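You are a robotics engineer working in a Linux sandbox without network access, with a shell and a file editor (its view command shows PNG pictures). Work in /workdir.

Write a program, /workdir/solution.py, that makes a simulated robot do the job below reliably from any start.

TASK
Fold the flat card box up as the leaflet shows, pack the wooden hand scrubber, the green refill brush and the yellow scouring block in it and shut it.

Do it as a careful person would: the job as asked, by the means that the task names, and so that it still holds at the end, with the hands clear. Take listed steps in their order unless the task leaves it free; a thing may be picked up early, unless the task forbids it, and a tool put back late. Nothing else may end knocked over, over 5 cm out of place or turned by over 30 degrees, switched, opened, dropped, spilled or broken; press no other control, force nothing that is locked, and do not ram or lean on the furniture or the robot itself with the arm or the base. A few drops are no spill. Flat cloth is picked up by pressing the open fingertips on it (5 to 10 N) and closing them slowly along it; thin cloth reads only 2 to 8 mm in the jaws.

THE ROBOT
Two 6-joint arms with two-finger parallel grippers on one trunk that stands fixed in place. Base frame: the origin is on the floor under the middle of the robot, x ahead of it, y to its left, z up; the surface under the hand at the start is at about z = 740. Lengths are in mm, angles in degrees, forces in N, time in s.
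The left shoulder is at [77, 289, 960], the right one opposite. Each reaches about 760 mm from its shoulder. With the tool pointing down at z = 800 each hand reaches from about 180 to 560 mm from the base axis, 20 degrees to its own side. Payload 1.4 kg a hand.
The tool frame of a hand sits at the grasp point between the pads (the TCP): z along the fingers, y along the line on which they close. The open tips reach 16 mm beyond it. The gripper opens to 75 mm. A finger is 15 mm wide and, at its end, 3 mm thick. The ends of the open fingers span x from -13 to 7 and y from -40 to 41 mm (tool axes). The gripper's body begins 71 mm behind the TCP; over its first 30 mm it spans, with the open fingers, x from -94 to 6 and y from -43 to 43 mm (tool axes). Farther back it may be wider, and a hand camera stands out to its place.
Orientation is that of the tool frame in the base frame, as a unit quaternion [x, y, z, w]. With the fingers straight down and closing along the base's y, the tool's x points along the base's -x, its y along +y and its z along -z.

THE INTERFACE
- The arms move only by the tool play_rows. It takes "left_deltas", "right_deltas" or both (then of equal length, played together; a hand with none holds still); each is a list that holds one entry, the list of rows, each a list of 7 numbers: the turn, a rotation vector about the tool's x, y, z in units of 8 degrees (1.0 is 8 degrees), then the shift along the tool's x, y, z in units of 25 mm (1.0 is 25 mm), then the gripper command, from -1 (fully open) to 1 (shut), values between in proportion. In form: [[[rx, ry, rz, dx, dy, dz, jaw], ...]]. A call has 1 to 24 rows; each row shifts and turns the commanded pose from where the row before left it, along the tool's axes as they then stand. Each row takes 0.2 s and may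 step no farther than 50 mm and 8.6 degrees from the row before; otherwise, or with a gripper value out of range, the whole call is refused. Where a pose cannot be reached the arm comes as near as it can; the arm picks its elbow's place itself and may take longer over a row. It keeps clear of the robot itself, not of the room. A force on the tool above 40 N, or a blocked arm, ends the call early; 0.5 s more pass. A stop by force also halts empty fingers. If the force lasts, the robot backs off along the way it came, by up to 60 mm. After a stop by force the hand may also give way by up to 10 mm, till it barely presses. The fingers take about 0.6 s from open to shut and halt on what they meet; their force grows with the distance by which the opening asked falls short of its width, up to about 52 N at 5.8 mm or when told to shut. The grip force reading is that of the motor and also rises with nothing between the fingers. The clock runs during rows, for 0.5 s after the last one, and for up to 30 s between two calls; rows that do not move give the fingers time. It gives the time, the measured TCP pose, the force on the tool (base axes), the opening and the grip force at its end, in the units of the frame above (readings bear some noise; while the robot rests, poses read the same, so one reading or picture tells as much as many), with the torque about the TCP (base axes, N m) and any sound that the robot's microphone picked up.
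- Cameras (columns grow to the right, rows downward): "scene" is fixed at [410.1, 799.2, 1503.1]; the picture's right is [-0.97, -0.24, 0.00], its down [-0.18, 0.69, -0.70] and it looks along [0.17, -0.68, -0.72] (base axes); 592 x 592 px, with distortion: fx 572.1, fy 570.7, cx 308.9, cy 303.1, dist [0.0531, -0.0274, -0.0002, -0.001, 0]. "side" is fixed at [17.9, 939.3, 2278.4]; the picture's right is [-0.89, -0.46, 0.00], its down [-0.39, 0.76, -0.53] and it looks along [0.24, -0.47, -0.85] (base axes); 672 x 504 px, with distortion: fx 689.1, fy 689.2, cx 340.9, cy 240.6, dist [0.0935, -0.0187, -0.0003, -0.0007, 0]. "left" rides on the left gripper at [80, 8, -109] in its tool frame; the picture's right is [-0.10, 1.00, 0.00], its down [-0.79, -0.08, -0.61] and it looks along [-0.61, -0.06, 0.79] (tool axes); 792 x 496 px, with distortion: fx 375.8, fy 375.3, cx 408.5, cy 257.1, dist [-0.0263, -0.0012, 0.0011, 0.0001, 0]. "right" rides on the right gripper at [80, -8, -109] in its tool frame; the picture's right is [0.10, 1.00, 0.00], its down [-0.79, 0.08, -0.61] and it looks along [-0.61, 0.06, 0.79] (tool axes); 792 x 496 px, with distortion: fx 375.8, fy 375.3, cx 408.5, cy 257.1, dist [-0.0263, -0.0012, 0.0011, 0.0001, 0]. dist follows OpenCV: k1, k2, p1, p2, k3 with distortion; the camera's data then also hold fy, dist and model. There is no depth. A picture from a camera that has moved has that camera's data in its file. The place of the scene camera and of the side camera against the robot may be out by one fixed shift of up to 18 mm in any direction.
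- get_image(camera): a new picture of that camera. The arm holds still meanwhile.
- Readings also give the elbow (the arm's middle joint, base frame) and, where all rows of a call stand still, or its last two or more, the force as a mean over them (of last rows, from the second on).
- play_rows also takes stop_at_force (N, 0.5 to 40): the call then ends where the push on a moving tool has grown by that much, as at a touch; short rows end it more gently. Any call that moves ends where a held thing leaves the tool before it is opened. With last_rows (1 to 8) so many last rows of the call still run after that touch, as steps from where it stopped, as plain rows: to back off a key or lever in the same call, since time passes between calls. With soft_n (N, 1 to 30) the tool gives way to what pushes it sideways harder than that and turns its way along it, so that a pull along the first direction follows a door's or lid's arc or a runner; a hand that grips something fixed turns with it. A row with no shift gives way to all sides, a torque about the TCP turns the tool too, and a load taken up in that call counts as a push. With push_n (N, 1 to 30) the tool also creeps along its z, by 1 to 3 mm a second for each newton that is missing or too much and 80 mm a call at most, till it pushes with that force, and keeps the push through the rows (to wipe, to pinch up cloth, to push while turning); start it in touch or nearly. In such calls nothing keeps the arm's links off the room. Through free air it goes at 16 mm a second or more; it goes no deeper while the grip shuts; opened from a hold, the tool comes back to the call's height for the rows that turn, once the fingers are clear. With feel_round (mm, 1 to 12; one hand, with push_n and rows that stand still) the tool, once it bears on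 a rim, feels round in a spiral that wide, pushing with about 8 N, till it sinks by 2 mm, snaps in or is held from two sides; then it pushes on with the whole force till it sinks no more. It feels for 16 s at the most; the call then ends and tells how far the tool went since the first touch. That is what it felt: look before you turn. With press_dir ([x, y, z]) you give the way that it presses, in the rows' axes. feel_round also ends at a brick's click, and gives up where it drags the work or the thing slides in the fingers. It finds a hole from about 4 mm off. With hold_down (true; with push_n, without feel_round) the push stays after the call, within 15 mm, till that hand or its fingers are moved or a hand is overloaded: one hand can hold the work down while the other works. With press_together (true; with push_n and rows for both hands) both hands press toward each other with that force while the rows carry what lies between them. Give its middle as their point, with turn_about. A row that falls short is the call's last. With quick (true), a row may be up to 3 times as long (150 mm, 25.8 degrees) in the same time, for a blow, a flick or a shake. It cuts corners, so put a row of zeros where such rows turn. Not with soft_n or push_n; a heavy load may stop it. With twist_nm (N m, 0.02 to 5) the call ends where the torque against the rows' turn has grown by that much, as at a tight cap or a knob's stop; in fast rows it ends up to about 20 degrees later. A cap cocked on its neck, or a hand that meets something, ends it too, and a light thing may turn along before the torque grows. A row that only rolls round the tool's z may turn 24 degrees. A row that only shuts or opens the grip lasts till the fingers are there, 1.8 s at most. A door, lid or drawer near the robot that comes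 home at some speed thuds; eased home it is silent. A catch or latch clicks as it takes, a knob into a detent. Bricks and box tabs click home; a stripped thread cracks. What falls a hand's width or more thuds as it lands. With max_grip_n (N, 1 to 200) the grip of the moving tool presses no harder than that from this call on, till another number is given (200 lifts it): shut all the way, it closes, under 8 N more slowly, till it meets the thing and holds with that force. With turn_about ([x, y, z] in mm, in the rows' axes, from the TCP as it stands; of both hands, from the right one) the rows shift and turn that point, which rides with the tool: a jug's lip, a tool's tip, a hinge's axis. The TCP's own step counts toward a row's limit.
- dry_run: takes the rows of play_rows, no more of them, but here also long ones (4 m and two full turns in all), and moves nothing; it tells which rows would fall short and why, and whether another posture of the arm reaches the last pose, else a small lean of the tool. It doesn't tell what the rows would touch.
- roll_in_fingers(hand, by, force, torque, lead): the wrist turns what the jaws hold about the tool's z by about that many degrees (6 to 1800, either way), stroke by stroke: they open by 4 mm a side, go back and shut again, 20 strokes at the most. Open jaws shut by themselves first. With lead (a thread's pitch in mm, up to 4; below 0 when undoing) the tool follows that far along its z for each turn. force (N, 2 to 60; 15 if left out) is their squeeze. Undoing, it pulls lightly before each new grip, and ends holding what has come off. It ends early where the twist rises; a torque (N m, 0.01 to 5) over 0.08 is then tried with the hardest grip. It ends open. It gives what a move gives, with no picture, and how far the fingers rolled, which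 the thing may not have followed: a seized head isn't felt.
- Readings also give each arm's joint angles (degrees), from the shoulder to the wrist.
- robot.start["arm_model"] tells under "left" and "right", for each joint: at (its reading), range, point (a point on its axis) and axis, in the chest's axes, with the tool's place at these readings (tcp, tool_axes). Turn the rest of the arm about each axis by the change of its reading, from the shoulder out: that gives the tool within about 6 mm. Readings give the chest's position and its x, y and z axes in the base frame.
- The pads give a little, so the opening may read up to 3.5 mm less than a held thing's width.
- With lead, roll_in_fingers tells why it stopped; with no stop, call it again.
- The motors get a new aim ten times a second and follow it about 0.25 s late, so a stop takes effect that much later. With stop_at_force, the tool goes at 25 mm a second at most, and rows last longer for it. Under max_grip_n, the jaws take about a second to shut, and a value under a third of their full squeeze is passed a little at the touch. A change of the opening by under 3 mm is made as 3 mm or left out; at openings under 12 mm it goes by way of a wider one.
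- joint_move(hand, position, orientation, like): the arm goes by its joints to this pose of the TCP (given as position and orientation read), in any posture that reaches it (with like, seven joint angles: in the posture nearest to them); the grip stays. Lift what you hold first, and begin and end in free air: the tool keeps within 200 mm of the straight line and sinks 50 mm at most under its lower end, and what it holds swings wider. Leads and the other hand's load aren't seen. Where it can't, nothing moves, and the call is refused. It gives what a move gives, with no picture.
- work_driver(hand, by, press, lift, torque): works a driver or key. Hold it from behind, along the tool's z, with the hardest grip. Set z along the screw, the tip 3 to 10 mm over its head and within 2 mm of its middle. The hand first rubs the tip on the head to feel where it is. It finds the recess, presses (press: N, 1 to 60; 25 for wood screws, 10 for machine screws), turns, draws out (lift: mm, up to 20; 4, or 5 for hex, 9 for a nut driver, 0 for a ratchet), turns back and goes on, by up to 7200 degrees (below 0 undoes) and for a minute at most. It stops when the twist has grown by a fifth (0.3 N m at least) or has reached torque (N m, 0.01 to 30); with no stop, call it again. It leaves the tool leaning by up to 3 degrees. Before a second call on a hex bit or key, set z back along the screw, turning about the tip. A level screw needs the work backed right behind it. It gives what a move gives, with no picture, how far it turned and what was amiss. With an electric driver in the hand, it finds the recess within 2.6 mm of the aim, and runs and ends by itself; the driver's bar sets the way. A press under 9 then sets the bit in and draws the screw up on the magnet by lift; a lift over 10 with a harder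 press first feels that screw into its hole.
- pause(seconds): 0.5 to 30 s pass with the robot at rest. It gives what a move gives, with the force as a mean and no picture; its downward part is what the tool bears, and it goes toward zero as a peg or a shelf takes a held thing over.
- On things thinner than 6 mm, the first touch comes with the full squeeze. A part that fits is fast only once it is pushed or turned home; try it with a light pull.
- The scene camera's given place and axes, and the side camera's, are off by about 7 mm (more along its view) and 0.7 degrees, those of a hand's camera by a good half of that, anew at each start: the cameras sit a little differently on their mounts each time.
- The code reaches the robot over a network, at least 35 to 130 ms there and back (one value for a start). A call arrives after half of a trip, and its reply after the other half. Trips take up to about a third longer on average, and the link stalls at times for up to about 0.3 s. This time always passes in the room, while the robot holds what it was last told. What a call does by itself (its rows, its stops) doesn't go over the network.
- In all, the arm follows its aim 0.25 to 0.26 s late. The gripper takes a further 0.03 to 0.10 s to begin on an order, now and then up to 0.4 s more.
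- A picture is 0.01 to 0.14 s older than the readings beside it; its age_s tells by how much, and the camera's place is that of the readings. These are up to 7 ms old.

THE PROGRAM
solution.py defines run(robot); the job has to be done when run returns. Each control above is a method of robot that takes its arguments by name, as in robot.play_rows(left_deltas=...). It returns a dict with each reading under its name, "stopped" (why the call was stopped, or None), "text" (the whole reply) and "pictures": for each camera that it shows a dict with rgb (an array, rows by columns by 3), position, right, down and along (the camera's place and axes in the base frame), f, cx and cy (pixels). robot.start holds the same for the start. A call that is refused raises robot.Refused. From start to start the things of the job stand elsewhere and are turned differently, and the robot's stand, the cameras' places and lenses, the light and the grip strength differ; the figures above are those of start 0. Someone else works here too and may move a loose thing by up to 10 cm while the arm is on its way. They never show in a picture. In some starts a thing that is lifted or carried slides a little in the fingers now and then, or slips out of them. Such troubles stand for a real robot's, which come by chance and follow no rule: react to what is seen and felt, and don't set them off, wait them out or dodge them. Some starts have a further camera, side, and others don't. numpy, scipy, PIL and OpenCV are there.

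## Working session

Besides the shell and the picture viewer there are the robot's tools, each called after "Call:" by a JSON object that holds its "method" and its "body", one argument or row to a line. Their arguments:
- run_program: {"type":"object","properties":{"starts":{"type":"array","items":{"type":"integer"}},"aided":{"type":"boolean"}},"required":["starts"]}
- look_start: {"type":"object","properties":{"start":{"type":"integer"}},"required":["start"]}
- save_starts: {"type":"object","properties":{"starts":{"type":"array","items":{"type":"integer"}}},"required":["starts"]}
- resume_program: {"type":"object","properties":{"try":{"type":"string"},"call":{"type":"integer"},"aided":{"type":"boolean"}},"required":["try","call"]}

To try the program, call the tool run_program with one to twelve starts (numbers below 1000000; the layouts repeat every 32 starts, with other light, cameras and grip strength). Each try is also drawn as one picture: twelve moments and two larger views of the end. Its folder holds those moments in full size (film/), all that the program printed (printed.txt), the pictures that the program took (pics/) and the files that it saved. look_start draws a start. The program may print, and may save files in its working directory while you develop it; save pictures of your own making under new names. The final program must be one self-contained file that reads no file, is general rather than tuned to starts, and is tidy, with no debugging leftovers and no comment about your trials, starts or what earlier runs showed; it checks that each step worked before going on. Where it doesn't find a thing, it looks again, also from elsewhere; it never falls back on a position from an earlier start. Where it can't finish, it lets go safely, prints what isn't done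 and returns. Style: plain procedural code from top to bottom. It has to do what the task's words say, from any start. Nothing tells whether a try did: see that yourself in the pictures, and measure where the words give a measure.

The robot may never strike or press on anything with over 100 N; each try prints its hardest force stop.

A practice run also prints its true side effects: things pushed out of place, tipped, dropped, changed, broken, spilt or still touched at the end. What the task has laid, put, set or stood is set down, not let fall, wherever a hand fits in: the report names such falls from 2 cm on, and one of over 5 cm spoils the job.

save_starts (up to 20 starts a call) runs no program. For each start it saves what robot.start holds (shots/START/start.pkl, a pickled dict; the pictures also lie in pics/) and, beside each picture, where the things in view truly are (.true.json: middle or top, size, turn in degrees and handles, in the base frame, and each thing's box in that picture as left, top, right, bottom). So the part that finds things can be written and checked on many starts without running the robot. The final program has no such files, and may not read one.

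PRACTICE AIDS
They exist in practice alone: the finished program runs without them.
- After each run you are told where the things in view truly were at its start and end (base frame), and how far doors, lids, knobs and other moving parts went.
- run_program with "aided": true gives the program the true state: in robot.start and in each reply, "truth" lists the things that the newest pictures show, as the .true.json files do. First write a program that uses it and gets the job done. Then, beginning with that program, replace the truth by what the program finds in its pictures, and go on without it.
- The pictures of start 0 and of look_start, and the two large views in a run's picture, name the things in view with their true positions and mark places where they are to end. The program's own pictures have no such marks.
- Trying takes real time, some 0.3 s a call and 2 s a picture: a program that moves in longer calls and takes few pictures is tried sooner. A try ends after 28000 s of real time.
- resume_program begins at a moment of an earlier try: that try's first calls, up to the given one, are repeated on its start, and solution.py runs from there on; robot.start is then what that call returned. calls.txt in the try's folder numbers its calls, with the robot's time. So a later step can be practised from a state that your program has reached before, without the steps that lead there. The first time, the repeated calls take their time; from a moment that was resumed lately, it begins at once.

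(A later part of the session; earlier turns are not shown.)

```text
truly, at the end (base frame, mm): flat card box middle [383.0, 112.0, 741.0], turned -9.0 degrees; wooden hand scrubber middle [411.0, 87.0, 753.0], turned 171.0 degrees; flat card box inside top [384.0, 113.0, 743.0], turned -9.0 degrees; green refill brush middle [413.0, 143.0, 753.0], turned 2.0 degrees; yellow scouring block middle [345.0, 134.0, 753.0], turned 81.0 degrees; flat card box wall top middle [372.0, 39.0, 795.0], turned to 80.6 degrees (shut 90.0, open 0.0); flat card box front wall middle [372.0, 36.0, 768.0], turned to 89.5 degrees (shut 90.0, open 0.0); flat card box inner wall middle [373.0, 43.0, 770.0], turned to 98.5 degrees (shut 90.0, open 0.0); flat card box left front ear middle [306.0, 50.0, 768.0], turned to 89.6 degrees (shut 90.0, open 0.0); flat card box lid flap middle [373.0, 47.0, 767.0], turned to 85.3 degrees (shut 90.0, open 0.0); flat card box right front ear middle [438.0, 29.0, 768.0], turned to 89.6 degrees (shut 90.0, open 0.0); flat card box lid middle [385.0, 119.0, 792.0], turned to 94.5 degrees (shut 90.0, open 0.0); flat card box left back ear middle [328.0, 195.0, 768.0], turned to 89.5 degrees (shut 90.0, open 0.0); flat card box left lid wing middle [294.0, 130.0, 771.0], turned to 92.5 degrees (shut 90.0, open 0.0); grey order tray middle [407.0, -101.0, 746.0], turned 100.0 degrees; flat card box left side middle [288.0, 127.0, 768.0], turned to 90.0 degrees (shut 90.0, open 0.0)
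truly, parts that move: flat card box front wall turns from 90 (shut) to 0 (open) degrees: -0 at the start, -0 to 90.5 on the way, 89.5 at the end; flat card box wall top turns from 90 (shut) to 0 (open) degrees: -0 at the start, -0 to 99 on the way, 80.6 at the end; flat card box inner wall turns from 90 (shut) to 0 (open) degrees: -0 at the start, -1.5 to 110.4 on the way, 98.5 at the end; flat card box right front ear turns from 90 (shut) to 0 (open) degrees: -0 at the start, -65.6 to 163.4 on the way, 89.6 at the end; flat card box right side turns from 90 (shut) to 0 (open) degrees: -0 at the start, -0 to 157.2 on the way, 90.7 at the end; flat card box left front ear turns from 90 (shut) to 0 (open) degrees: -0 at the start, -46.1 to 164.9 on the way, 89.6 at the end; flat card box left side turns from 90 (shut) to 0 (open) degrees: -0 at the start, -0 to 151.7 on the way, 90 at the end; flat card box back wall turns from 90 (shut) to 0 (open) degrees: -0 at the start, -0.4 to 90.5 on the way, 87.8 at the end
the right hand is far off its path

start 428: the program ran to its end; ended at 1828 s after 1034 calls; force stops 2, the hardest at 40 N; side effects: none; picture: runs/075_start428/film.png
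truly, at the start (base frame, mm): flat card box middle [370.0, 119.0, 741.0], turned -96.0 degrees; wooden hand scrubber middle [410.0, -338.0, 754.0], turned 14.0 degrees; flat card box inside top [372.0, 119.0, 743.0], turned -96.0 degrees; green refill brush middle [397.0, -254.0, 754.0], turned -170.0 degrees; yellow scouring block middle [379.0, -171.0, 754.0], turned 7.0 degrees; flat card box front wall middle [267.0, 130.0, 741.0], turned to -0.0 degrees (shut 90.0, open 0.0); grey order tray middle [395.0, -254.0, 746.0], turned 10.0 degrees; flat card box wall top middle [237.0, 133.0, 741.0], turned to -0.0 degrees (shut 90.0, open 0.0); flat card box inner wall middle [208.0, 136.0, 741.0], turned to -0.0 degrees (shut 90.0, open 0.0); flat card box right front ear middle [255.0, 7.0, 741.0], turned to -0.0 degrees (shut 90.0, open 0.0); flat card box right side middle [357.0, -3.0, 741.0], turned to 0.0 degrees (shut 90.0, open 0.0); flat card box left front ear middle [281.0, 252.0, 741.0], turned to -0.0 degrees (shut 90.0, open 0.0); flat card box left side middle [383.0, 242.0, 741.0], turned to 0.0 degrees (shut 90.0, open 0.0); flat card box back wall middle [473.0, 108.0, 741.0], turned to -0.0 degrees (shut 90.0, open 0.0); flat card box right back ear middle [459.0, -14.0, 741.0], turned to 0.0 degrees (shut 90.0, open 0.0); flat card box left back ear middle [485.0, 231.0, 741.0], turned to 0.0 degrees (shut 90.0, open 0.0)
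truly, at the end (base frame, mm): flat card box middle [391.0, 117.0, 741.0], turned -6.0 degrees; wooden hand scrubber middle [419.0, 87.0, 753.0], turned -5.0 degrees; flat card box inside top [391.0, 119.0, 743.0], turned -6.0 degrees; green refill brush middle [424.0, 152.0, 753.0], turned 180.0 degrees; yellow scouring block middle [348.0, 136.0, 753.0], turned 85.0 degrees; flat card box wall top middle [383.0, 44.0, 795.0], turned to 81.8 degrees (shut 90.0, open 0.0); flat card box left back ear middle [331.0, 197.0, 768.0], turned to 89.5 degrees (shut 90.0, open 0.0); flat card box lid middle [391.0, 124.0, 791.0], turned to 94.9 degrees (shut 90.0, open 0.0); flat card box inner wall middle [384.0, 48.0, 769.0], turned to 97.4 degrees (shut 90.0, open 0.0); flat card box front wall middle [383.0, 41.0, 768.0], turned to 89.5 degrees (shut 90.0, open 0.0); flat card box left front ear middle [317.0, 51.0, 768.0], turned to 89.6 degrees (shut 90.0, open 0.0); flat card box back wall middle [398.0, 194.0, 768.0], turned to 87.8 degrees (shut 90.0, open 0.0); flat card box lid flap middle [384.0, 52.0, 766.0], turned to 84.9 degrees (shut 90.0, open 0.0); flat card box left lid wing middle [299.0, 131.0, 771.0], turned to 89.1 degrees (shut 90.0, open 0.0); flat card box right front ear middle [450.0, 38.0, 768.0], turned to 89.6 degrees (shut 90.0, open 0.0); flat card box left side middle [295.0, 127.0, 768.0], turned to 90.4 degrees (shut 90.0, open 0.0)
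truly, parts that move: flat card box front wall turns from 90 (shut) to 0 (open) degrees: -0 at the start, -0 to 90.5 on the way, 89.5 at the end; flat card box wall top turns from 90 (shut) to 0 (open) degrees: -0 at the start, -0 to 98.6 on the way, 81.8 at the end; flat card box inner wall turns from 90 (shut) to 0 (open) degrees: -0 at the start, -0 to 108.2 on the way, 97.4 at the end; flat card box right front ear turns from 90 (shut) to 0 (open) degrees: -0 at the start, -57 to 161.6 on the way, 89.6 at the end; flat card box right side turns from 90 (shut) to 0 (open) degrees: 0 at the start, 0 to 154.7 on the way, 90 at the end; flat card box left front ear turns from 90 (shut) to 0 (open) degrees: -0 at the start, -59.5 to 161.4 on the way, 89.6 at the end; flat card box left side turns from 90 (shut) to 0 (open) degrees: 0 at the start, 0 to 155.4 on the way, 90.4 at the end; flat card box back wall turns from 90 (shut) to 0 (open) degrees: -0 at the start, -0.5 to 90.5 on the way, 87.8 at the end
the left arm was held up
the left arm was held up

start 431: the program ran to its end; ended at 1701 s after 990 calls; force stops 1, the hardest at 40 N; side effects: none; picture: runs/075_start431/film.png
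truly, at the start (base frame, mm): flat card box middle [376.0, 213.0, 741.0], turned -147.0 degrees; wooden hand scrubber middle [324.0, -268.0, 754.0], turned -58.0 degrees; flat card box inside top [376.0, 212.0, 743.0], turned -147.0 degrees; green refill brush middle [400.0, -230.0, 754.0], turned 118.0 degrees; yellow scouring block middle [474.0, -187.0, 754.0], turned -65.0 degrees; flat card box right back ear middle [327.0, 61.0, 741.0], turned to 0.0 degrees (shut 90.0, open 0.0); grey order tray middle [399.0, -227.0, 746.0], turned -62.0 degrees; flat card box right side middle [272.0, 147.0, 741.0], turned to 0.0 degrees (shut 90.0, open 0.0); flat card box back wall middle [431.0, 126.0, 741.0], turned to -0.0 degrees (shut 90.0, open 0.0); flat card box right lid wing middle [391.0, -20.0, 741.0], turned to 0.0 degrees (shut 90.0, open 0.0); flat card box lid middle [484.0, 44.0, 741.0], turned to 0.0 degrees (shut 90.0, open 0.0); flat card box right front ear middle [217.0, 233.0, 741.0], turned to -0.0 degrees (shut 90.0, open 0.0); flat card box front wall middle [320.0, 300.0, 741.0], turned to -0.0 degrees (shut 90.0, open 0.0); flat card box left back ear middle [534.0, 193.0, 741.0], turned to 0.0 degrees (shut 90.0, open 0.0); flat card box lid flap middle [534.0, -35.0, 741.0], turned to 0.0 degrees (shut 90.0, open 0.0); flat card box wall top middle [304.0, 325.0, 741.0], turned to -0.0 degrees (shut 90.0, open 0.0)
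truly, at the end (base frame, mm): flat card box middle [380.0, 110.0, 741.0], turned -7.0 degrees; wooden hand scrubber middle [409.0, 87.0, 753.0], turned -5.0 degrees; flat card box inside top [380.0, 112.0, 743.0], turned -7.0 degrees; green refill brush middle [415.0, 147.0, 753.0], turned 121.0 degrees; yellow scouring block middle [340.0, 129.0, 753.0], turned 83.0 degrees; flat card box wall top middle [371.0, 37.0, 795.0], turned to 83.0 degrees (shut 90.0, open 0.0); flat card box left back ear middle [322.0, 191.0, 768.0], turned to 89.5 degrees (shut 90.0, open 0.0); flat card box lid flap middle [372.0, 46.0, 771.0], turned to 86.9 degrees (shut 90.0, open 0.0); flat card box front wall middle [370.0, 34.0, 768.0], turned to 89.5 degrees (shut 90.0, open 0.0); flat card box inner wall middle [371.0, 41.0, 769.0], turned to 96.1 degrees (shut 90.0, open 0.0); flat card box left front ear middle [304.0, 46.0, 768.0], turned to 89.6 degrees (shut 90.0, open 0.0); flat card box left lid wing middle [291.0, 125.0, 774.0], turned to 95.6 degrees (shut 90.0, open 0.0); flat card box lid middle [380.0, 117.0, 794.0], turned to 92.9 degrees (shut 90.0, open 0.0); flat card box left side middle [284.0, 122.0, 768.0], turned to 90.8 degrees (shut 90.0, open 0.0); flat card box right front ear middle [438.0, 29.0, 768.0], turned to 89.6 degrees (shut 90.0, open 0.0); flat card box back wall middle [389.0, 187.0, 768.0], turned to 87.7 degrees (shut 90.0, open 0.0)
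truly, parts that move: flat card box right back ear turns from 90 (shut) to 0 (open) degrees: 0 at the start, -43.7 to 165.2 on the way, 89.6 at the end; flat card box right side turns from 90 (shut) to 0 (open) degrees: 0 at the start, 0 to 151.1 on the way, 89.4 at the end; flat card box back wall turns from 90 (shut) to 0 (open) degrees: -0 at the start, -0.6 to 90.5 on the way, 87.7 at the end; flat card box right lid wing turns from 90 (shut) to 0 (open) degrees: 0 at the start, 0 to 167.7 on the way, 94.5 at the end; flat card box lid turns from 90 (shut) to 0 (open) degrees: 0 at the start, -0.6 to 92.9 on the way, 92.9 at the end; flat card box right front ear turns from 90 (shut) to 0 (open) degrees: -0 at the start, -43.8 to 156.7 on the way, 89.6 at the end; flat card box front wall turns from 90 (shut) to 0 (open) degrees: -0 at the start, -0 to 90.5 on the way, 89.5 at the end; flat card box left back ear turns from 90 (shut) to 0 (open) degrees: 0 at the start, -46.2 to 165.4 on the way, 89.5 at the end
the right hand is far off its path
the right arm was held up

start 434: the program ran to its end; ended at 1766 s after 988 calls; force stops 0; side effects: none; picture: runs/075_start434/film.png
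truly, at the start (base frame, mm): flat card box middle [332.0, 125.0, 741.0], turned 16.0 degrees; wooden hand scrubber middle [383.0, -206.0, 754.0], turned 84.0 degrees; flat card box inside top [331.0, 126.0, 743.0], turned 16.0 degrees; green refill brush middle [300.0, -188.0, 754.0], turned -100.0 degrees; yellow scouring block middle [215.0, -176.0, 754.0], turned 77.0 degrees; flat card box front wall middle [361.0, 25.0, 741.0], turned to -0.0 degrees (shut 90.0, open 0.0); flat card box wall top middle [369.0, -3.0, 741.0], turned to -0.0 degrees (shut 90.0, open 0.0); grey order tray middle [299.0, -191.0, 746.0], turned 80.0 degrees; flat card box left side middle [214.0, 90.0, 741.0], turned to 0.0 degrees (shut 90.0, open 0.0); flat card box left front ear middle [243.0, -8.0, 741.0], turned to -0.0 degrees (shut 90.0, open 0.0); flat card box inner wall middle [378.0, -31.0, 741.0], turned to 0.0 degrees (shut 90.0, open 0.0); flat card box back wall middle [303.0, 224.0, 741.0], turned to -0.0 degrees (shut 90.0, open 0.0); flat card box right side middle [450.0, 159.0, 741.0], turned to 0.0 degrees (shut 90.0, open 0.0); flat card box right front ear middle [479.0, 61.0, 741.0], turned to -0.0 degrees (shut 90.0, open 0.0); flat card box left back ear middle [185.0, 189.0, 741.0], turned to 0.0 degrees (shut 90.0, open 0.0); flat card box right back ear middle [421.0, 258.0, 741.0], turned to 0.0 degrees (shut 90.0, open 0.0)
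truly, at the end (base frame, mm): flat card box middle [382.0, 114.0, 741.0], turned -6.0 degrees; wooden hand scrubber middle [410.0, 89.0, 753.0], turned -6.0 degrees; flat card box inside top [382.0, 115.0, 743.0], turned -6.0 degrees; green refill brush middle [410.0, 146.0, 753.0], turned 45.0 degrees; yellow scouring block middle [341.0, 130.0, 753.0], turned 85.0 degrees; flat card box wall top middle [374.0, 41.0, 795.0], turned to 80.8 degrees (shut 90.0, open 0.0); flat card box left back ear middle [323.0, 194.0, 768.0], turned to 89.5 degrees (shut 90.0, open 0.0); flat card box front wall middle [374.0, 37.0, 768.0], turned to 89.5 degrees (shut 90.0, open 0.0); flat card box inner wall middle [375.0, 44.0, 770.0], turned to 98.4 degrees (shut 90.0, open 0.0); flat card box left front ear middle [308.0, 48.0, 768.0], turned to 89.6 degrees (shut 90.0, open 0.0); flat card box left lid wing middle [292.0, 128.0, 771.0], turned to 94.1 degrees (shut 90.0, open 0.0); flat card box lid middle [383.0, 121.0, 791.0], turned to 94.8 degrees (shut 90.0, open 0.0); flat card box lid flap middle [375.0, 49.0, 766.0], turned to 84.9 degrees (shut 90.0, open 0.0); flat card box left side middle [286.0, 124.0, 768.0], turned to 90.6 degrees (shut 90.0, open 0.0); flat card box back wall middle [390.0, 191.0, 768.0], turned to 87.8 degrees (shut 90.0, open 0.0); flat card box right front ear middle [441.0, 34.0, 768.0], turned to 89.6 degrees (shut 90.0, open 0.0)
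truly, parts that move: flat card box front wall turns from 90 (shut) to 0 (open) degrees: -0 at the start, -0 to 90.5 on the way, 89.5 at the end; flat card box wall top turns from 90 (shut) to 0 (open) degrees: -0 at the start, -0 to 98.6 on the way, 80.8 at the end; flat card box left side turns from 90 (shut) to 0 (open) degrees: 0 at the start, 0 to 155.4 on the way, 90.6 at the end; flat card box left front ear turns from 90 (shut) to 0 (open) degrees: -0 at the start, -59.8 to 159.8 on the way, 89.6 at the end; flat card box inner wall turns from 90 (shut) to 0 (open) degrees: 0 at the start, 0 to 108.1 on the way, 98.4 at the end; flat card box back wall turns from 90 (shut) to 0 (open) degrees: -0 at the start, -1.1 to 90.5 on the way, 87.8 at the end; flat card box right side turns from 90 (shut) to 0 (open) degrees: 0 at the start, 0 to 147.3 on the way, 89.7 at the end; flat card box right front ear turns from 90 (shut) to 0 (open) degrees: -0 at the start, -29.7 to 160.1 on the way, 89.6 at the end
the right arm was held up

start 437: the program ran to its end; ended at 296 s after 123 calls; force stops 0; side effects: none; picture: runs/075_start437/film.png
truly, at the start (base frame, mm): flat card box middle [329.0, 163.0, 741.0], turned 25.0 degrees; wooden hand scrubber middle [282.0, -288.0, 754.0], turned 13.0 degrees; flat card box inside top [328.0, 164.0, 743.0], turned 25.0 degrees; green refill brush middle [272.0, -203.0, 754.0], turned -171.0 degrees; yellow scouring block middle [256.0, -120.0, 754.0], turned 6.0 degrees; grey order tray middle [269.0, -204.0, 746.0], turned 9.0 degrees; flat card box left front ear middle [261.0, 17.0, 741.0], turned to -0.0 degrees (shut 90.0, open 0.0); flat card box left side middle [218.0, 110.0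, 741.0], turned to 0.0 degrees (shut 90.0, open 0.0); flat card box front wall middle [373.0, 69.0, 741.0], turned to -0.0 degrees (shut 90.0, open 0.0); flat card box wall top middle [386.0, 42.0, 741.0], turned to -0.0 degrees (shut 90.0, open 0.0); flat card box inner wall middle [398.0, 15.0, 741.0], turned to 0.0 degrees (shut 90.0, open 0.0); flat card box left back ear middle [174.0, 203.0, 741.0], turned to 0.0 degrees (shut 90.0, open 0.0); flat card box back wall middle [285.0, 256.0, 741.0], turned to -0.0 degrees (shut 90.0, open 0.0); flat card box right front ear middle [484.0, 122.0, 741.0], turned to -0.0 degrees (shut 90.0, open 0.0); flat card box right side middle [441.0, 215.0, 741.0], turned to 0.0 degrees (shut 90.0, open 0.0); flat card box left lid wing middle [141.0, 300.0, 741.0], turned to 0.0 degrees (shut 90.0, open 0.0)
truly, at the end (base frame, mm): flat card box middle [329.0, 163.0, 741.0], turned 25.0 degrees; wooden hand scrubber middle [282.0, -288.0, 754.0], turned 13.0 degrees; flat card box inside top [328.0, 164.0, 743.0], turned 25.0 degrees; green refill brush middle [272.0, -203.0, 754.0], turned -171.0 degrees; yellow scouring block middle [256.0, -120.0, 754.0], turned 6.0 degrees; flat card box right side middle [441.0, 215.0, 741.0], turned to 0.0 degrees (shut 90.0, open 0.0); flat card box right front ear middle [484.0, 122.0, 741.0], turned to -0.0 degrees (shut 90.0, open 0.0); flat card box right back ear middle [397.0, 308.0, 741.0], turned to 0.0 degrees (shut 90.0, open 0.0); flat card box front wall middle [373.0, 69.0, 741.0], turned to -0.0 degrees (shut 90.0, open 0.0); grey order tray middle [269.0, -204.0, 746.0], turned 9.0 degrees; flat card box back wall middle [285.0, 256.0, 741.0], turned to -0.0 degrees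 (shut 90.0, open 0.0); flat card box wall top middle [386.0, 42.0, 741.0], turned to -0.0 degrees (shut 90.0, open 0.0); flat card box inner wall middle [398.0, 15.0, 741.0], turned to 0.0 degrees (shut 90.0, open 0.0); flat card box left side middle [218.0, 110.0, 741.0], turned to 0.0 degrees (shut 90.0, open 0.0); flat card box right lid wing middle [344.0, 395.0, 741.0], turned to 0.0 degrees (shut 90.0, open 0.0); flat card box lid middle [244.0, 345.0, 741.0], turned to 0.0 degrees (shut 90.0, open 0.0)
truly, parts that move: flat card box left front ear turns from 90 (shut) to 0 (open) degrees: -0 at the start, -0 to -0 on the way, -0 at the end; flat card box left side turns from 90 (shut) to 0 (open) degrees: 0 at the start, 0 to 0 on the way, 0 at the end; flat card box front wall turns from 90 (shut) to 0 (open) degrees: -0 at the start, -0 to -0 on the way, -0 at the end; flat card box wall top turns from 90 (shut) to 0 (open) degrees: -0 at the start, -0 to -0 on the way, -0 at the end; flat card box inner wall turns from 90 (shut) to 0 (open) degrees: 0 at the start, 0 to 0 on the way, 0 at the end; flat card box left back ear turns from 90 (shut) to 0 (open) degrees: 0 at the start, 0 to 0 on the way, 0 at the end; flat card box back wall turns from 90 (shut) to 0 (open) degrees: -0 at the start, -0 to -0 on the way, -0 at the end; flat card box right front ear turns from 90 (shut) to 0 (open) degrees: -0 at the start, -0 to -0 on the way, -0 at the end
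the flat box was not found. Not done: folding the sides up, folding the ears in, setting the sides upright, rolling the front wall, folding the back wall and the wings, laying the tray down, folding the flap in, packing, shutting the lid

start 440: the program ran to its end; ended at 1677 s after 943 calls; force stops 0; side effects: none; picture: runs/075_start440/film.png
truly, at the start (base frame, mm): flat card box middle [391.0, 246.0, 741.0], turned -77.0 degrees; wooden hand scrubber middle [596.0, -163.0, 754.0], turned 81.0 degrees; flat card box inside top [393.0, 246.0, 743.0], turned -77.0 degrees; green refill brush middle [514.0, -141.0, 754.0], turned -103.0 degrees; yellow scouring block middle [430.0, -124.0, 754.0], turned 74.0 degrees; flat card box front wall middle [291.0, 222.0, 741.0], turned to -0.0 degrees (shut 90.0, open 0.0); flat card box wall top middle [262.0, 215.0, 741.0], turned to -0.0 degrees (shut 90.0, open 0.0); flat card box inner wall middle [233.0, 208.0, 741.0], turned to -0.0 degrees (shut 90.0, open 0.0); flat card box right front ear middle [320.0, 102.0, 741.0], turned to -0.0 degrees (shut 90.0, open 0.0); flat card box right side middle [420.0, 126.0, 741.0], turned to 0.0 degrees (shut 90.0, open 0.0); flat card box left front ear middle [263.0, 342.0, 741.0], turned to -0.0 degrees (shut 90.0, open 0.0); flat card box left side middle [363.0, 366.0, 741.0], turned to 0.0 degrees (shut 90.0, open 0.0); flat card box back wall middle [492.0, 270.0, 741.0], turned to -0.0 degrees (shut 90.0, open 0.0); flat card box right back ear middle [519.0, 150.0, 741.0], turned to 0.0 degrees (shut 90.0, open 0.0); flat card box left back ear middle [463.0, 389.0, 741.0], turned to 0.0 degrees (shut 90.0, open 0.0); flat card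 box lid middle [587.0, 292.0, 741.0], turned to 0.0 degrees (shut 90.0, open 0.0)
truly, at the end (base frame, mm): flat card box middle [403.0, 111.0, 741.0], turned -8.0 degrees; wooden hand scrubber middle [426.0, 84.0, 753.0], turned 173.0 degrees; flat card box inside top [403.0, 113.0, 743.0], turned -8.0 degrees; green refill brush middle [435.0, 141.0, 753.0], turned -120.0 degrees; yellow scouring block middle [361.0, 125.0, 753.0], turned 81.0 degrees; flat card box wall top middle [393.0, 38.0, 795.0], turned to 80.0 degrees (shut 90.0, open 0.0); flat card box left front ear middle [326.0, 48.0, 768.0], turned to 89.6 degrees (shut 90.0, open 0.0); flat card box inner wall middle [393.0, 42.0, 770.0], turned to 99.2 degrees (shut 90.0, open 0.0); flat card box front wall middle [392.0, 35.0, 768.0], turned to 89.6 degrees (shut 90.0, open 0.0); flat card box lid flap middle [394.0, 47.0, 766.0], turned to 85.2 degrees (shut 90.0, open 0.0); flat card box left back ear middle [347.0, 193.0, 768.0], turned to 89.5 degrees (shut 90.0, open 0.0); flat card box lid middle [404.0, 118.0, 791.0], turned to 94.6 degrees (shut 90.0, open 0.0); flat card box left lid wing middle [312.0, 129.0, 771.0], turned to 89.4 degrees (shut 90.0, open 0.0); flat card box left side middle [307.0, 125.0, 768.0], turned to 90.3 degrees (shut 90.0, open 0.0); flat card box right front ear middle [459.0, 29.0, 768.0], turned to 89.6 degrees (shut 90.0, open 0.0); flat card box back wall middle [414.0, 188.0, 768.0], turned to 87.8 degrees (shut 90.0, open 0.0)
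truly, parts that move: flat card box front wall turns from 90 (shut) to 0 (open) degrees: -0 at the start, -0 to 90.5 on the way, 89.6 at the end; flat card box wall top turns from 90 (shut) to 0 (open) degrees: -0 at the start, -0 to 97.9 on the way, 80 at the end; flat card box inner wall turns from 90 (shut) to 0 (open) degrees: -0 at the start, -0 to 109.8 on the way, 99.2 at the end; flat card box right front ear turns from 90 (shut) to 0 (open) degrees: -0 at the start, -44.8 to 162.8 on the way, 89.6 at the end; flat card box right side turns from 90 (shut) to 0 (open) degrees: 0 at the start, 0 to 151 on the way, 90.1 at the end; flat card box left front ear turns from 90 (shut) to 0 (open) degrees: -0 at the start, -27.9 to 161.6 on the way, 89.6 at the end; flat card box left side turns from 90 (shut) to 0 (open) degrees: 0 at the start, 0 to 147.1 on the way, 90.3 at the end; flat card box back wall turns from 90 (shut) to 0 (open) degrees: -0 at the start, -1.3 to 90.5 on the way, 87.8 at the end

start 443: the program ran to its end; ended at 1997 s after 1142 calls; force stops 0; side effects: none; picture: runs/075_start443/film.png
truly, at the start (base frame, mm): flat card box middle [346.0, 199.0, 741.0], turned -9.0 degrees; wooden hand scrubber middle [404.0, -106.0, 754.0], turned 179.0 degrees; flat card box inside top [346.0, 200.0, 743.0], turned -9.0 degrees; green refill brush middle [395.0, -190.0, 754.0], turned -5.0 degrees; yellow scouring block middle [391.0, -275.0, 754.0], turned 172.0 degrees; flat card box front wall middle [330.0, 97.0, 741.0], turned to -0.0 degrees (shut 90.0, open 0.0); flat card box wall top middle [325.0, 67.0, 741.0], turned to -0.0 degrees (shut 90.0, open 0.0); grey order tray middle [398.0, -190.0, 746.0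], turned 175.0 degrees; flat card box inner wall middle [321.0, 38.0, 741.0], turned to 0.0 degrees (shut 90.0, open 0.0); flat card box left front ear middle [208.0, 116.0, 741.0], turned to -0.0 degrees (shut 90.0, open 0.0); flat card box right front ear middle [451.0, 78.0, 741.0], turned to -0.0 degrees (shut 90.0, open 0.0); flat card box left side middle [224.0, 218.0, 741.0], turned to 0.0 degrees (shut 90.0, open 0.0); flat card box right side middle [467.0, 180.0, 741.0], turned to 0.0 degrees (shut 90.0, open 0.0); flat card box back wall middle [362.0, 301.0, 741.0], turned to -0.0 degrees (shut 90.0, open 0.0); flat card box left back ear middle [240.0, 319.0, 741.0], turned to 0.0 degrees (shut 90.0, open 0.0); flat card box right back ear middle [483.0, 281.0, 741.0], turned to 0.0 degrees (shut 90.0, open 0.0)
truly, at the end (base frame, mm): flat card box middle [398.0, 108.0, 741.0], turned -7.0 degrees; wooden hand scrubber middle [414.0, 85.0, 764.0], turned 173.0 degrees; flat card box inside top [399.0, 110.0, 743.0], turned -7.0 degrees; green refill brush middle [429.0, 139.0, 753.0], turned 99.0 degrees; yellow scouring block middle [360.0, 125.0, 753.0], turned -97.0 degrees; flat card box wall top middle [390.0, 35.0, 795.0], turned to 81.3 degrees (shut 90.0, open 0.0); flat card box front wall middle [390.0, 32.0, 768.0], turned to 89.5 degrees (shut 90.0, open 0.0); flat card box left front ear middle [323.0, 43.0, 768.0], turned to 89.6 degrees (shut 90.0, open 0.0); flat card box inner wall middle [390.0, 39.0, 769.0], turned to 97.8 degrees (shut 90.0, open 0.0); flat card box lid flap middle [391.0, 44.0, 766.0], turned to 84.9 degrees (shut 90.0, open 0.0); flat card box left back ear middle [340.0, 189.0, 768.0], turned to 89.6 degrees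 (shut 90.0, open 0.0); flat card box lid middle [399.0, 115.0, 791.0], turned to 94.8 degrees (shut 90.0, open 0.0); flat card box right front ear middle [457.0, 28.0, 768.0], turned to 89.6 degrees (shut 90.0, open 0.0); flat card box left lid wing middle [310.0, 123.0, 771.0], turned to 96.0 degrees (shut 90.0, open 0.0); flat card box left side middle [302.0, 119.0, 768.0], turned to 89.7 degrees (shut 90.0, open 0.0); flat card box back wall middle [407.0, 186.0, 768.0], turned to 87.8 degrees (shut 90.0, open 0.0)
truly, parts that move: flat card box front wall turns from 90 (shut) to 0 (open) degrees: -0 at the start, -0 to 91.1 on the way, 89.5 at the end; flat card box wall top turns from 90 (shut) to 0 (open) degrees: -0 at the start, -0 to 99.1 on the way, 81.3 at the end; flat card box inner wall turns from 90 (shut) to 0 (open) degrees: 0 at the start, -1.5 to 108.7 on the way, 97.8 at the end; flat card box left front ear turns from 90 (shut) to 0 (open) degrees: -0 at the start, -30.1 to 154.7 on the way, 89.6 at the end; flat card box right front ear turns from 90 (shut) to 0 (open) degrees: -0 at the start, -69.2 to 160.7 on the way, 89.6 at the end; flat card box left side turns from 90 (shut) to 0 (open) degrees: 0 at the start, 0 to 147.7 on the way, 89.7 at the end; flat card box right side turns from 90 (shut) to 0 (open) degrees: 0 at the start, 0 to 158.1 on the way, 90 at the end; flat card box back wall turns from 90 (shut) to 0 (open) degrees: -0 at the start, -1.1 to 90.5 on the way, 87.8 at the end
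the right arm was held up
the right arm was held up
the right arm was held up

start 446: the program ran to its end; ended at 1852 s after 1048 calls; force stops 0; side effects: none; picture: runs/075_start446/film.png
truly, at the start (base frame, mm): flat card box middle [536.0, 151.0, 741.0], turned 21.0 degrees; wooden hand scrubber middle [617.0, -126.0, 754.0], turned 113.0 degrees; flat card box inside top [536.0, 152.0, 743.0], turned 21.0 degrees; green refill brush middle [535.0, -150.0, 754.0], turned -71.0 degrees; yellow scouring block middle [456.0, -180.0, 754.0], turned 106.0 degrees; flat card box left back ear middle [385.0, 203.0, 741.0], turned to 0.0 degrees (shut 90.0, open 0.0); flat card box left side middle [421.0, 107.0, 741.0], turned to 0.0 degrees (shut 90.0, open 0.0); flat card box left lid wing middle [359.0, 302.0, 741.0], turned to 0.0 degrees (shut 90.0, open 0.0); flat card box left front ear middle [458.0, 11.0, 741.0], turned to -0.0 degrees (shut 90.0, open 0.0); grey order tray middle [536.0, -153.0, 746.0], turned 109.0 degrees; flat card box back wall middle [499.0, 247.0, 741.0], turned to -0.0 degrees (shut 90.0, open 0.0); flat card box lid middle [465.0, 339.0, 741.0], turned to 0.0 degrees (shut 90.0, open 0.0); flat card box front wall middle [573.0, 54.0, 741.0], turned to -0.0 degrees (shut 90.0, open 0.0); flat card box wall top middle [584.0, 26.0, 741.0], turned to -0.0 degrees (shut 90.0, open 0.0); flat card box inner wall middle [594.0, -1.0, 741.0], turned to 0.0 degrees (shut 90.0, open 0.0); flat card box lid flap middle [431.0, 426.0, 741.0], turned to 0.0 degrees (shut 90.0, open 0.0)
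truly, at the end (base frame, mm): flat card box middle [400.0, 112.0, 741.0], turned -6.0 degrees; wooden hand scrubber middle [433.0, 85.0, 753.0], turned 174.0 degrees; flat card box inside top [400.0, 114.0, 743.0], turned -6.0 degrees; green refill brush middle [431.0, 146.0, 753.0], turned -80.0 degrees; flat card box wall top middle [392.0, 39.0, 795.0], turned to 82.7 degrees (shut 90.0, open 0.0); flat card box lid middle [401.0, 119.0, 791.0], turned to 94.8 degrees (shut 90.0, open 0.0); flat card box inner wall middle [392.0, 43.0, 769.0], turned to 96.5 degrees (shut 90.0, open 0.0); flat card box front wall middle [391.0, 36.0, 768.0], turned to 89.5 degrees (shut 90.0, open 0.0); flat card box lid flap middle [393.0, 47.0, 766.0], turned to 84.9 degrees (shut 90.0, open 0.0); flat card box left front ear middle [325.0, 46.0, 768.0], turned to 89.6 degrees (shut 90.0, open 0.0); flat card box left back ear middle [341.0, 192.0, 768.0], turned to 89.5 degrees (shut 90.0, open 0.0); flat card box right front ear middle [459.0, 32.0, 768.0], turned to 89.6 degrees (shut 90.0, open 0.0); flat card box back wall middle [408.0, 189.0, 768.0], turned to 87.8 degrees (shut 90.0, open 0.0); flat card box left lid wing middle [310.0, 127.0, 771.0], turned to 92.9 degrees (shut 90.0, open 0.0); flat card box left side middle [304.0, 123.0, 768.0], turned to 90.3 degrees (shut 90.0, open 0.0); flat card box right lid wing middle [491.0, 107.0, 771.0], turned to 91.4 degrees (shut 90.0, open 0.0)
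truly, parts that move: flat card box left back ear turns from 90 (shut) to 0 (open) degrees: 0 at the start, -42.8 to 161.2 on the way, 89.5 at the end; flat card box left side turns from 90 (shut) to 0 (open) degrees: 0 at the start, 0 to 150.4 on the way, 90.3 at the end; flat card box left lid wing turns from 90 (shut) to 0 (open) degrees: 0 at the start, 0 to 172 on the way, 92.9 at the end; flat card box left front ear turns from 90 (shut) to 0 (open) degrees: -0 at the start, -42.8 to 163.5 on the way, 89.6 at the end; flat card box back wall turns from 90 (shut) to 0 (open) degrees: -0 at the start, -1.8 to 90.5 on the way, 87.8 at the end; flat card box lid turns from 90 (shut) to 0 (open) degrees: 0 at the start, -0.6 to 94.8 on the way, 94.8 at the end; flat card box front wall turns from 90 (shut) to 0 (open) degrees: -0 at the start, -0 to 90.5 on the way, 89.5 at the end; flat card box wall top turns from 90 (shut) to 0 (open) degrees: -0 at the start, -0 to 98.9 on the way, 82.7 at the end
the right hand is far off its path
the yellow scouring block has slipped from the fingers

start 449: the program ran to its end; ended at 1739 s after 954 calls; force stops 0; side effects: none; picture: runs/075_start449/film.png
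truly, at the start (base frame, mm): flat card box middle [381.0, 70.0, 741.0], turned -10.0 degrees; wooden hand scrubber middle [472.0, -235.0, 754.0], turned 102.0 degrees; flat card box inside top [382.0, 71.0, 743.0], turned -10.0 degrees; green refill brush middle [388.0, -244.0, 754.0], turned -82.0 degrees; yellow scouring block middle [304.0, -259.0, 754.0], turned 95.0 degrees; grey order tray middle [388.0, -247.0, 746.0], turned 98.0 degrees; flat card box left side middle [260.0, 92.0, 741.0], turned to 0.0 degrees (shut 90.0, open 0.0); flat card box left front ear middle [242.0, -9.0, 741.0], turned to -0.0 degrees (shut 90.0, open 0.0); flat card box inner wall middle [352.0, -90.0, 741.0], turned to 0.0 degrees (shut 90.0, open 0.0); flat card box front wall middle [363.0, -32.0, 741.0], turned to -0.0 degrees (shut 90.0, open 0.0); flat card box wall top middle [358.0, -61.0, 741.0], turned to -0.0 degrees (shut 90.0, open 0.0); flat card box left back ear middle [279.0, 193.0, 741.0], turned to 0.0 degrees (shut 90.0, open 0.0); flat card box right front ear middle [484.0, -53.0, 741.0], turned to -0.0 degrees (shut 90.0, open 0.0); flat card box back wall middle [400.0, 171.0, 741.0], turned to -0.0 degrees (shut 90.0, open 0.0); flat card box right side middle [503.0, 48.0, 741.0], turned to 0.0 degrees (shut 90.0, open 0.0); flat card box left lid wing middle [308.0, 291.0, 741.0], turned to 0.0 degrees (shut 90.0, open 0.0)
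truly, at the end (base frame, mm): flat card box middle [390.0, 108.0, 741.0], turned -7.0 degrees; wooden hand scrubber middle [414.0, 80.0, 753.0], turned 174.0 degrees; flat card box inside top [390.0, 109.0, 743.0], turned -7.0 degrees; green refill brush middle [421.0, 142.0, 753.0], turned 30.0 degrees; yellow scouring block middle [349.0, 122.0, 753.0], turned 83.0 degrees; flat card box wall top middle [382.0, 35.0, 795.0], turned to 80.3 degrees (shut 90.0, open 0.0); flat card box front wall middle [381.0, 31.0, 768.0], turned to 89.5 degrees (shut 90.0, open 0.0); flat card box inner wall middle [382.0, 39.0, 770.0], turned to 98.8 degrees (shut 90.0, open 0.0); flat card box left front ear middle [315.0, 43.0, 768.0], turned to 89.6 degrees (shut 90.0, open 0.0); flat card box lid flap middle [382.0, 43.0, 766.0], turned to 85.0 degrees (shut 90.0, open 0.0); flat card box lid middle [391.0, 115.0, 791.0], turned to 94.8 degrees (shut 90.0, open 0.0); flat card box right front ear middle [448.0, 27.0, 768.0], turned to 89.6 degrees (shut 90.0, open 0.0); flat card box left back ear middle [332.0, 189.0, 768.0], turned to 89.5 degrees (shut 90.0, open 0.0); flat card box left lid wing middle [300.0, 123.0, 771.0], turned to 91.8 degrees (shut 90.0, open 0.0); flat card box left side middle [294.0, 119.0, 768.0], turned to 90.2 degrees (shut 90.0, open 0.0); flat card box back wall middle [399.0, 185.0, 768.0], turned to 87.8 degrees (shut 90.0, open 0.0)
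truly, parts that move: flat card box left side turns from 90 (shut) to 0 (open) degrees: 0 at the start, 0 to 147 on the way, 90.2 at the end; flat card box left front ear turns from 90 (shut) to 0 (open) degrees: -0 at the start, -27.9 to 158.7 on the way, 89.6 at the end; flat card box inner wall turns from 90 (shut) to 0 (open) degrees: 0 at the start, -1.5 to 111.8 on the way, 98.8 at the end; flat card box front wall turns from 90 (shut) to 0 (open) degrees: -0 at the start, -0 to 91 on the way, 89.5 at the end; flat card box wall top turns from 90 (shut) to 0 (open) degrees: -0 at the start, -0 to 99.3 on the way, 80.3 at the end; flat card box left back ear turns from 90 (shut) to 0 (open) degrees: 0 at the start, -27.9 to 155 on the way, 89.5 at the end; flat card box right front ear turns from 90 (shut) to 0 (open) degrees: -0 at the start, -40.9 to 165.4 on the way, 89.6 at the end; flat card box back wall turns from 90 (shut) to 0 (open) degrees: -0 at the start, -0.9 to 90.5 on the way, 87.8 at the end

start 452: the program ran to its end; ended at 1820 s after 1056 calls; force stops 0; side effects: none; picture: runs/075_start452/film.png
truly, at the start (base frame, mm): flat card box middle [416.0, 210.0, 741.0], turned -59.0 degrees; wooden hand scrubber middle [518.0, -72.0, 754.0], turned 140.0 degrees; flat card box inside top [417.0, 211.0, 743.0], turned -59.0 degrees; green refill brush middle [457.0, -132.0, 754.0], turned -44.0 degrees; yellow scouring block middle [400.0, -195.0, 754.0], turned 133.0 degrees; flat card box front wall middle [327.0, 157.0, 741.0], turned to -0.0 degrees (shut 90.0, open 0.0); flat card box wall top middle [302.0, 141.0, 741.0], turned to -0.0 degrees (shut 90.0, open 0.0); flat card box inner wall middle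 [277.0, 126.0, 741.0], turned to -0.0 degrees (shut 90.0, open 0.0); flat card box right front ear middle [391.0, 52.0, 741.0], turned to -0.0 degrees (shut 90.0, open 0.0); flat card box left front ear middle [265.0, 263.0, 741.0], turned to -0.0 degrees (shut 90.0, open 0.0); flat card box right side middle [479.0, 104.0, 741.0], turned to 0.0 degrees (shut 90.0, open 0.0); flat card box left side middle [353.0, 316.0, 741.0], turned to 0.0 degrees (shut 90.0, open 0.0); flat card box back wall middle [505.0, 263.0, 741.0], turned to -0.0 degrees (shut 90.0, open 0.0); flat card box right back ear middle [567.0, 157.0, 741.0], turned to 0.0 degrees (shut 90.0, open 0.0); flat card box left back ear middle [441.0, 368.0, 741.0], turned to 0.0 degrees (shut 90.0, open 0.0); flat card box lid middle [589.0, 313.0, 741.0], turned to 0.0 degrees (shut 90.0, open 0.0)
truly, at the end (base frame, mm): flat card box middle [384.0, 109.0, 741.0], turned -6.0 degrees; wooden hand scrubber middle [415.0, 85.0, 753.0], turned 175.0 degrees; flat card box inside top [384.0, 111.0, 743.0], turned -6.0 degrees; green refill brush middle [416.0, 139.0, 753.0], turned -67.0 degrees; yellow scouring block middle [342.0, 124.0, 753.0], turned -96.0 degrees; flat card box wall top middle [377.0, 36.0, 795.0], turned to 81.2 degrees (shut 90.0, open 0.0); flat card box left front ear middle [310.0, 43.0, 768.0], turned to 89.6 degrees (shut 90.0, open 0.0); flat card box inner wall middle [377.0, 40.0, 769.0], turned to 98.0 degrees (shut 90.0, open 0.0); flat card box front wall middle [377.0, 33.0, 768.0], turned to 89.5 degrees (shut 90.0, open 0.0); flat card box lid flap middle [378.0, 44.0, 766.0], turned to 84.9 degrees (shut 90.0, open 0.0); flat card box lid middle [385.0, 116.0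, 791.0], turned to 94.8 degrees (shut 90.0, open 0.0); flat card box left back ear middle [325.0, 189.0, 768.0], turned to 89.5 degrees (shut 90.0, open 0.0); flat card box left lid wing middle [295.0, 123.0, 771.0], turned to 94.6 degrees (shut 90.0, open 0.0); flat card box left side middle [288.0, 119.0, 768.0], turned to 90.2 degrees (shut 90.0, open 0.0); flat card box right front ear middle [444.0, 30.0, 768.0], turned to 89.6 degrees (shut 90.0, open 0.0); flat card box back wall middle [392.0, 186.0, 768.0], turned to 87.8 degrees (shut 90.0, open 0.0)
truly, parts that move: flat card box front wall turns from 90 (shut) to 0 (open) degrees: -0 at the start, -0 to 90.5 on the way, 89.5 at the end; flat card box wall top turns from 90 (shut) to 0 (open) degrees: -0 at the start, -0 to 98.6 on the way, 81.2 at the end; flat card box inner wall turns from 90 (shut) to 0 (open) degrees: -0 at the start, -0 to 108.8 on the way, 98 at the end; flat card box right front ear turns from 90 (shut) to 0 (open) degrees: -0 at the start, -37.8 to 163.2 on the way, 89.6 at the end; flat card box left front ear turns from 90 (shut) to 0 (open) degrees: -0 at the start, -51.8 to 160.4 on the way, 89.6 at the end; flat card box right side turns from 90 (shut) to 0 (open) degrees: 0 at the start, 0 to 149.3 on the way, 89.9 at the end; flat card box left side turns from 90 (shut) to 0 (open) degrees: 0 at the start, 0 to 153 on the way, 90.2 at the end; flat card box back wall turns from 90 (shut) to 0 (open) degrees: -0 at the start, -0.8 to 90.5 on the way, 87.8 at the end
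the yellow scouring block has slipped from the fingers
```

```bash
cd /workdir; ls runs/075_start437 runs/075_start437/pics | head -80 | tr '\n' ' '; cat dev/h_start.py
```

```text
runs/075_start437: calls.txt film film.png pics printed.txt solution.py  runs/075_start437/pics: 000_left.json 000_left.png 000_right.json 000_right.png 000_scene.json 000_scene.png 000_side.json 000_side.png 004_left.json 004_left.png 007_left.json 007_left.png 011_left.json 011_left.png 016_right.json 016_right.png 019_right.json 019_right.png 022_right.json 022_right.png 024_right.json 024_right.png 027_right.json 027_right.png 029_right.json 029_right.png 032_right.json 032_right.png 037_left.json 037_left.png 040_left.json 040_left.png 043_left.json 043_left.png 046_left.json 046_left.png 050_scene.json 050_scene.png 051_left.json 051_left.png 052_right.json 052_right.png 056_left.json 056_left.png 059_left.json 059_left.png 063_left.json 063_left.png 068_right.json 068_right.png 070_right.json 070_right.png 074_right.json 074_right.png 076_right.json 076_right.png 079_right.json 079_right.png 081_right.json 081_right.png 084_right.json 084_right.png 089_left.json 089_left.png 091_left.json 091_left.png 094_left.json 094_left.png 096_left.json 096_left.png 100_scene.json 

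# ---------------------------------------------------------------- learning the hands' errors and the room

FINGER_OUTLINE = np.array([(10.43, 65.19, -67.67), (8.59, 44.35, -12.76), (8.06, 39.81, 15.39), (6.82, 37.48, 15.48),
                           (-4.24, 37.41, 15.2), (-38.49, 37.6, -28.85)])  # open jaws, tool frame
FINGER_SPANS = [(.35, .9, 8), (.1, .92, 8), (.35, .65, 2), (.2, .8, 4), (.05, .6, 8)]
CAL_SPREAD = np.array([.6, .6, .6, 3, 2, 3, 12, 12, 8, 1.5, 1.5, 1.5])
CAL_VIEWS = [  # point of the blank; the camera's lean ahead, lean to its own side, roll and distance
    ((0, 60), (-10, 30, 0, 330)), ((-40, -40), (10, 5, -60, 220)), ((40, 120), (-35, 15, 50, 220)),
    ((0, 60), (0, 55, 40, 380)), ((0, 140), (20, 35, -20, 230)), ((40, -30), (-25, -15, 10, 220)),
    ((0, 40), (-35, 40, -50, 270))]


def fit_mount(view, mount):
    """The camera's pose in the tool frame, from the open fingers' outline, and the share of that which was found."""
    ways = np.repeat(np.diff(FINGER_OUTLINE, axis=0), [n for *_, n in FINGER_SPANS], 0)
    X = np.vstack([np.linspace(a + (b - a) * t0, a + (b - a) * t1, n)
                   for a, b, (t0, t1, n) in zip(FINGER_OUTLINE, FINGER_OUTLINE[1:], FINGER_SPANS)])
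    sign = np.repeat([1, -1], len(X))
    X, ways = np.vstack([X, X * [1, -1, 1]]), np.vstack([ways, ways * [1, -1, 1]])
    grey, x = cv2.GaussianBlur(view['rgb'].mean(2), (0, 0), .7), np.zeros(6)
    for reach in (30, 15, 8, 5, 3, 3):
        poses = np.array([nudge(x + step, mount[:3, 3]) @ mount for step in np.eye(7, 6, -1) * .1])
        at, *moved = pixels(view, X, poses)
        normal = (pixels(view, X + ways / 100, poses[0]) - at)[:, ::-1] * [-1, 1]
        normal *= (sign / norm(normal))[:, None]
        offsets = np.arange(-reach - 1.5, reach + 1.6, .25)
        level = sample(grey, at[:, None] + offsets[:, None] * normal[:, None])
        inside, outside = level[:, :-12], level[:, 12:]
        miss, top = peak((outside - inside) * (inside < np.maximum(60, .6 * outside)), offsets[6:-6])
        J = ((np.array(moved) - at) * normal).sum(-1).T * 10
        x += robust_step(J[top > 18], miss[top > 18], max(reach / 3, 1), .5, -x, np.repeat([10, .5], 3))[0]
    return np.mean((top > 18) & (np.abs(miss) < .7)), nudge(x, mount[:3, 3]) @ mount


def find_blank(views):
    """The flat blank's state, wherever it lies, and the number of its outline's points that were found."""
    def found(box):
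        return sum(fit_box([view], locate_box([view], box, 50, 10), {}, (15, 3), WIDE)[3][0].sum() for view in views)

    flat = dict.fromkeys(['tip', *list(PANELS)[1:]], 0.)
    boxes = [locate_box(views, dict(flat, x=430, y=100, yaw=yaw), 275, 40) for yaw in (0, 90, 180, -90)]
    return max(((box, found(box)) for box in boxes), key=second)


def viewpoint(h, points, wanted, other=None):
    """Joint angles that show the camera these points, as near as can be to the wanted leans, roll and distance."""
    points = np.reshape(points, (-1, 3))
    wanted = np.r_[np.multiply(wanted, [1, SIDE[h], SIDE[h], 1]), 20]

    def poses(P):
        camera = shift(points.mean(0)) @ leaning(P) @ shift(vec(0, 0, -P[..., 3]))
        return camera @ ry(P[..., 4]) @ shift(-S[h]['mount'][:3, 3])

    def score(P):
        q, X = joints(h, poses(P)), apply(inv(poses(P) @ S[h]['mount']), points)
        across, down = np.abs(X[..., 0] / X[..., 2]), X[..., 1] / X[..., 2]
        beside_fingers = across - .1 - .7 * down
        shown = np.clip(np.min([.98 - across, down + .64, .28 - down, beside_fingers], 0) / .05, -1, 1).mean(1)
        return (3 * merit(q, clearance(h, q, 75, other=other), 50) + 10 * shown
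                - (((P - wanted) / (30, 30, 60, 80, 10))**2).sum(1))

    return joints(h, poses(search(score, wanted - [45, 45, 130, 20, 12], wanted + [45, 45, 130, 150, 12])[0]))


def fit_arms(sightings):
    """Fits both arms' errors and the blank's place to sightings of hand, joints, camera pose over the blank and its
    covariance. Gives the sightings' misses in standard deviations."""
    noise, about = np.diag(np.repeat([1.2, .35], 3)**2), shift([0, 0, 150])

    def misses(x):
        B, cal, rows = blank_pose(dict(zip(PLACE, x[24:]))), dict(left=x[:12], right=x[12:24]), []
        for h, q, camera, covariance in sightings:
            D = inv(B @ camera @ about) @ true_pose(h, q, cal[h]) @ S[h]['mount'] @ about
            rows.append(np.linalg.solve(np.linalg.cholesky(covariance + noise), np.r_[D[:3, 3], turn_of(D)]))
        return np.array(rows)

    x = np.r_[S['left']['cal'], S['right']['cal'], [S['box'][key] for key in PLACE]]
    x = least_squares(lambda x: np.r_[misses(x).ravel(), x[:24] / np.tile(CAL_SPREAD, 2)], x, loss='soft_l1').x
    for h, *_ in sightings:
        S[h]['cal'] = x[:12] if h == 'left' else x[12:24]
    S['box'].update(zip(PLACE, x[24:]))
    return np.abs(misses(x)).max(1)


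def calibrate():
    """Looks at the flat blank from many postures. Gives the views, or None if they disagree."""
    sightings, views, best = [], [], {h: 0 for h in HANDS}
    for h, series in (('left', CAL_VIEWS[:3]), ('right', CAL_VIEWS), ('left', CAL_VIEWS[3:])):
        park(OTHER[h])
        for point, wanted in series:
            travel(h, viewpoint(h, apply(blank_pose(), [*point, 0]), wanted), 75)
            view = take_view(h)
            share, mount = fit_mount(view, inv(read_pose(h)) @ camera_pose(view))
            if share > best[h]:
                best[h], S[h]['mount'] = share, mount
            guesses = [(view, S['box']), (view, locate_box([view], S['box'], 100, 30)),
                       (aimed(view, S['box']), S['box'])]
            fits = [fit_box([seen], guess, {}, (15, 3), WIDE) for seen, guess in guesses]
            box, (camera,), covariance, (found,) = max(fits, key=lambda fit: fit[3][0].sum())
            debug('  cal view', h, found.sum(), len(found), np.sqrt(np.diag(covariance)), 'mount', round(share, 2))
            if found.sum() > max(40, .6 * len(found)):
                sightings.append((h, view['q'], inv(blank_pose(box)) @ camera, covariance))
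                views.append(dict(view, rgb=None, tone=None))
                misses = fit_arms(sightings)
    enough = all(sum(view['hand'] == h for view in views) >= 4 for h in HANDS)
    debug('cal', S['left']['cal'], S['right']['cal'], len(views), misses)
    if enough and (misses > 4).sum() < 3:
        return [dict(view, pose=blank_pose() @ camera)
                for view, (_, _, camera, _), miss in zip(views, sightings, misses) if miss < 4]


def footprint(box, names=PANELS):
    """The cells of the grid over which these panels are."""
    cells = np.zeros(GRID.shape[:2], np.uint8)
    for name, T in panel_poses(box).items():
        if name in names:
            corners = apply(T, [(*corner, 0) for corner in PANELS[name][3]])
            cv2.fillConvexPoly(cells, cell_of(corners)[:, ::-1].round().astype(np.int32), 1)
    return cells > 0


def survey(views):
    """Maps the table's near edge and how far each place is from anything but bare table."""
    blank = footprint(S['box'])
    near = distance_transform_edt(~blank) * 5
    tints = []
    for view in views:
        at, eye = pixels(view, GRID), view['pose'][:3, 3]
        warm = sample(view['warm'], at)
        steep = norm(GRID - eye) < 2.7 * (eye[2] - TABLE)
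        shown = (sample(view['open'], at) > .99) & (sample(view['light'], at) > 3.5) & steep
        ring = shown & (near > 15) & (near < 90) & (GRID[..., 0] > 330)
        if ring.sum() > 100:
            tints.append(np.ma.array(warm - np.percentile(warm[ring], 70), mask=~shown))
    tint = np.ma.median(np.ma.array(tints), 0)
    wood = np.ma.masked_where((near < 15) | (np.abs(GRID[..., 1] - 75) > 400), tint > -.07)
    rows = binary_opening(wood.filled(False).sum(1) > np.maximum(.4 * wood.count(1), 15), iterations=2)
    S['edge'] = GRID[rows.argmax(), 0, 0]
    free = (near < 6) | (GRID[..., 0] < S['edge'] + 15)
    bare = binary_opening(binary_closing((np.abs(tint + .02) < .1).filled(False) | free), iterations=6) | free
    low = np.min([norm(GRID - S[name][:3, 3]) for name in ITEMS], 0) < 140
    S['clutter'] = [(height, np.maximum(distance_transform_edt(free) * 5 - 5, 0))
                    for height, free in ((26, bare), (60, bare | low))]
    debug('edge', S['edge'])


def start_up(robot):
    S.update(robot=robot, attempt=0, clicks=0, clutter=[], edge=0, loose=set(), unsure=[], doubted=0, seated=False,
             vacant=[], fallen={}, packed=False)
    for h in HANDS:
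        S[h] = dict(cal=np.zeros(12), load=np.zeros(6), gap=75)
    read(robot.start)
    pictures = robot.start['pictures']
    for h in HANDS:
        S[h].update(command=S[h]['q'], mount=inv(read_pose(h)) @ camera_pose(pictures[h]))
    views = [make_view(pictures[camera], camera_pose(pictures[camera])) for camera in ('scene', 'left')]
    for _ in range(3):
        S['box'], found = find_blank(views)
        debug('blank', found, [round(S['box'][key]) for key in PLACE])
        views = found > 120 and calibrate()
        if views:
            break
        for h in HANDS:
            travel(h, viewpoint(h, (430, 100 * SIDE[h], TABLE), (-10, 25, 0, 380), other_arm(h)))
        scene = take_picture('scene')
        views = [make_view(scene, camera_pose(scene)), take_view('left'), take_view('right')]
    else:
        raise Setback('the flat box was not found')
    names = list(ITEMS)
    new = find_item(names[0])
    for before, name in zip(names, names[1:]):
        S[name] = S[before]  # looked for first beside the one just found
        new += find_item(name, new)
    for h, y in (('right', -120), ('left', 250)):
        park(OTHER[h])
        near_edge = vec([200, 200, 400, 400], y + np.array([-130, 130, -130, 130]), TABLE)
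        travel(h, viewpoint(h, near_edge, (0, 10, 0, 380)), 0)
        new.append(take_view(h))
    scene = take_picture('scene')
    survey(views + new + [make_view(scene, camera_pose(scene))])
```

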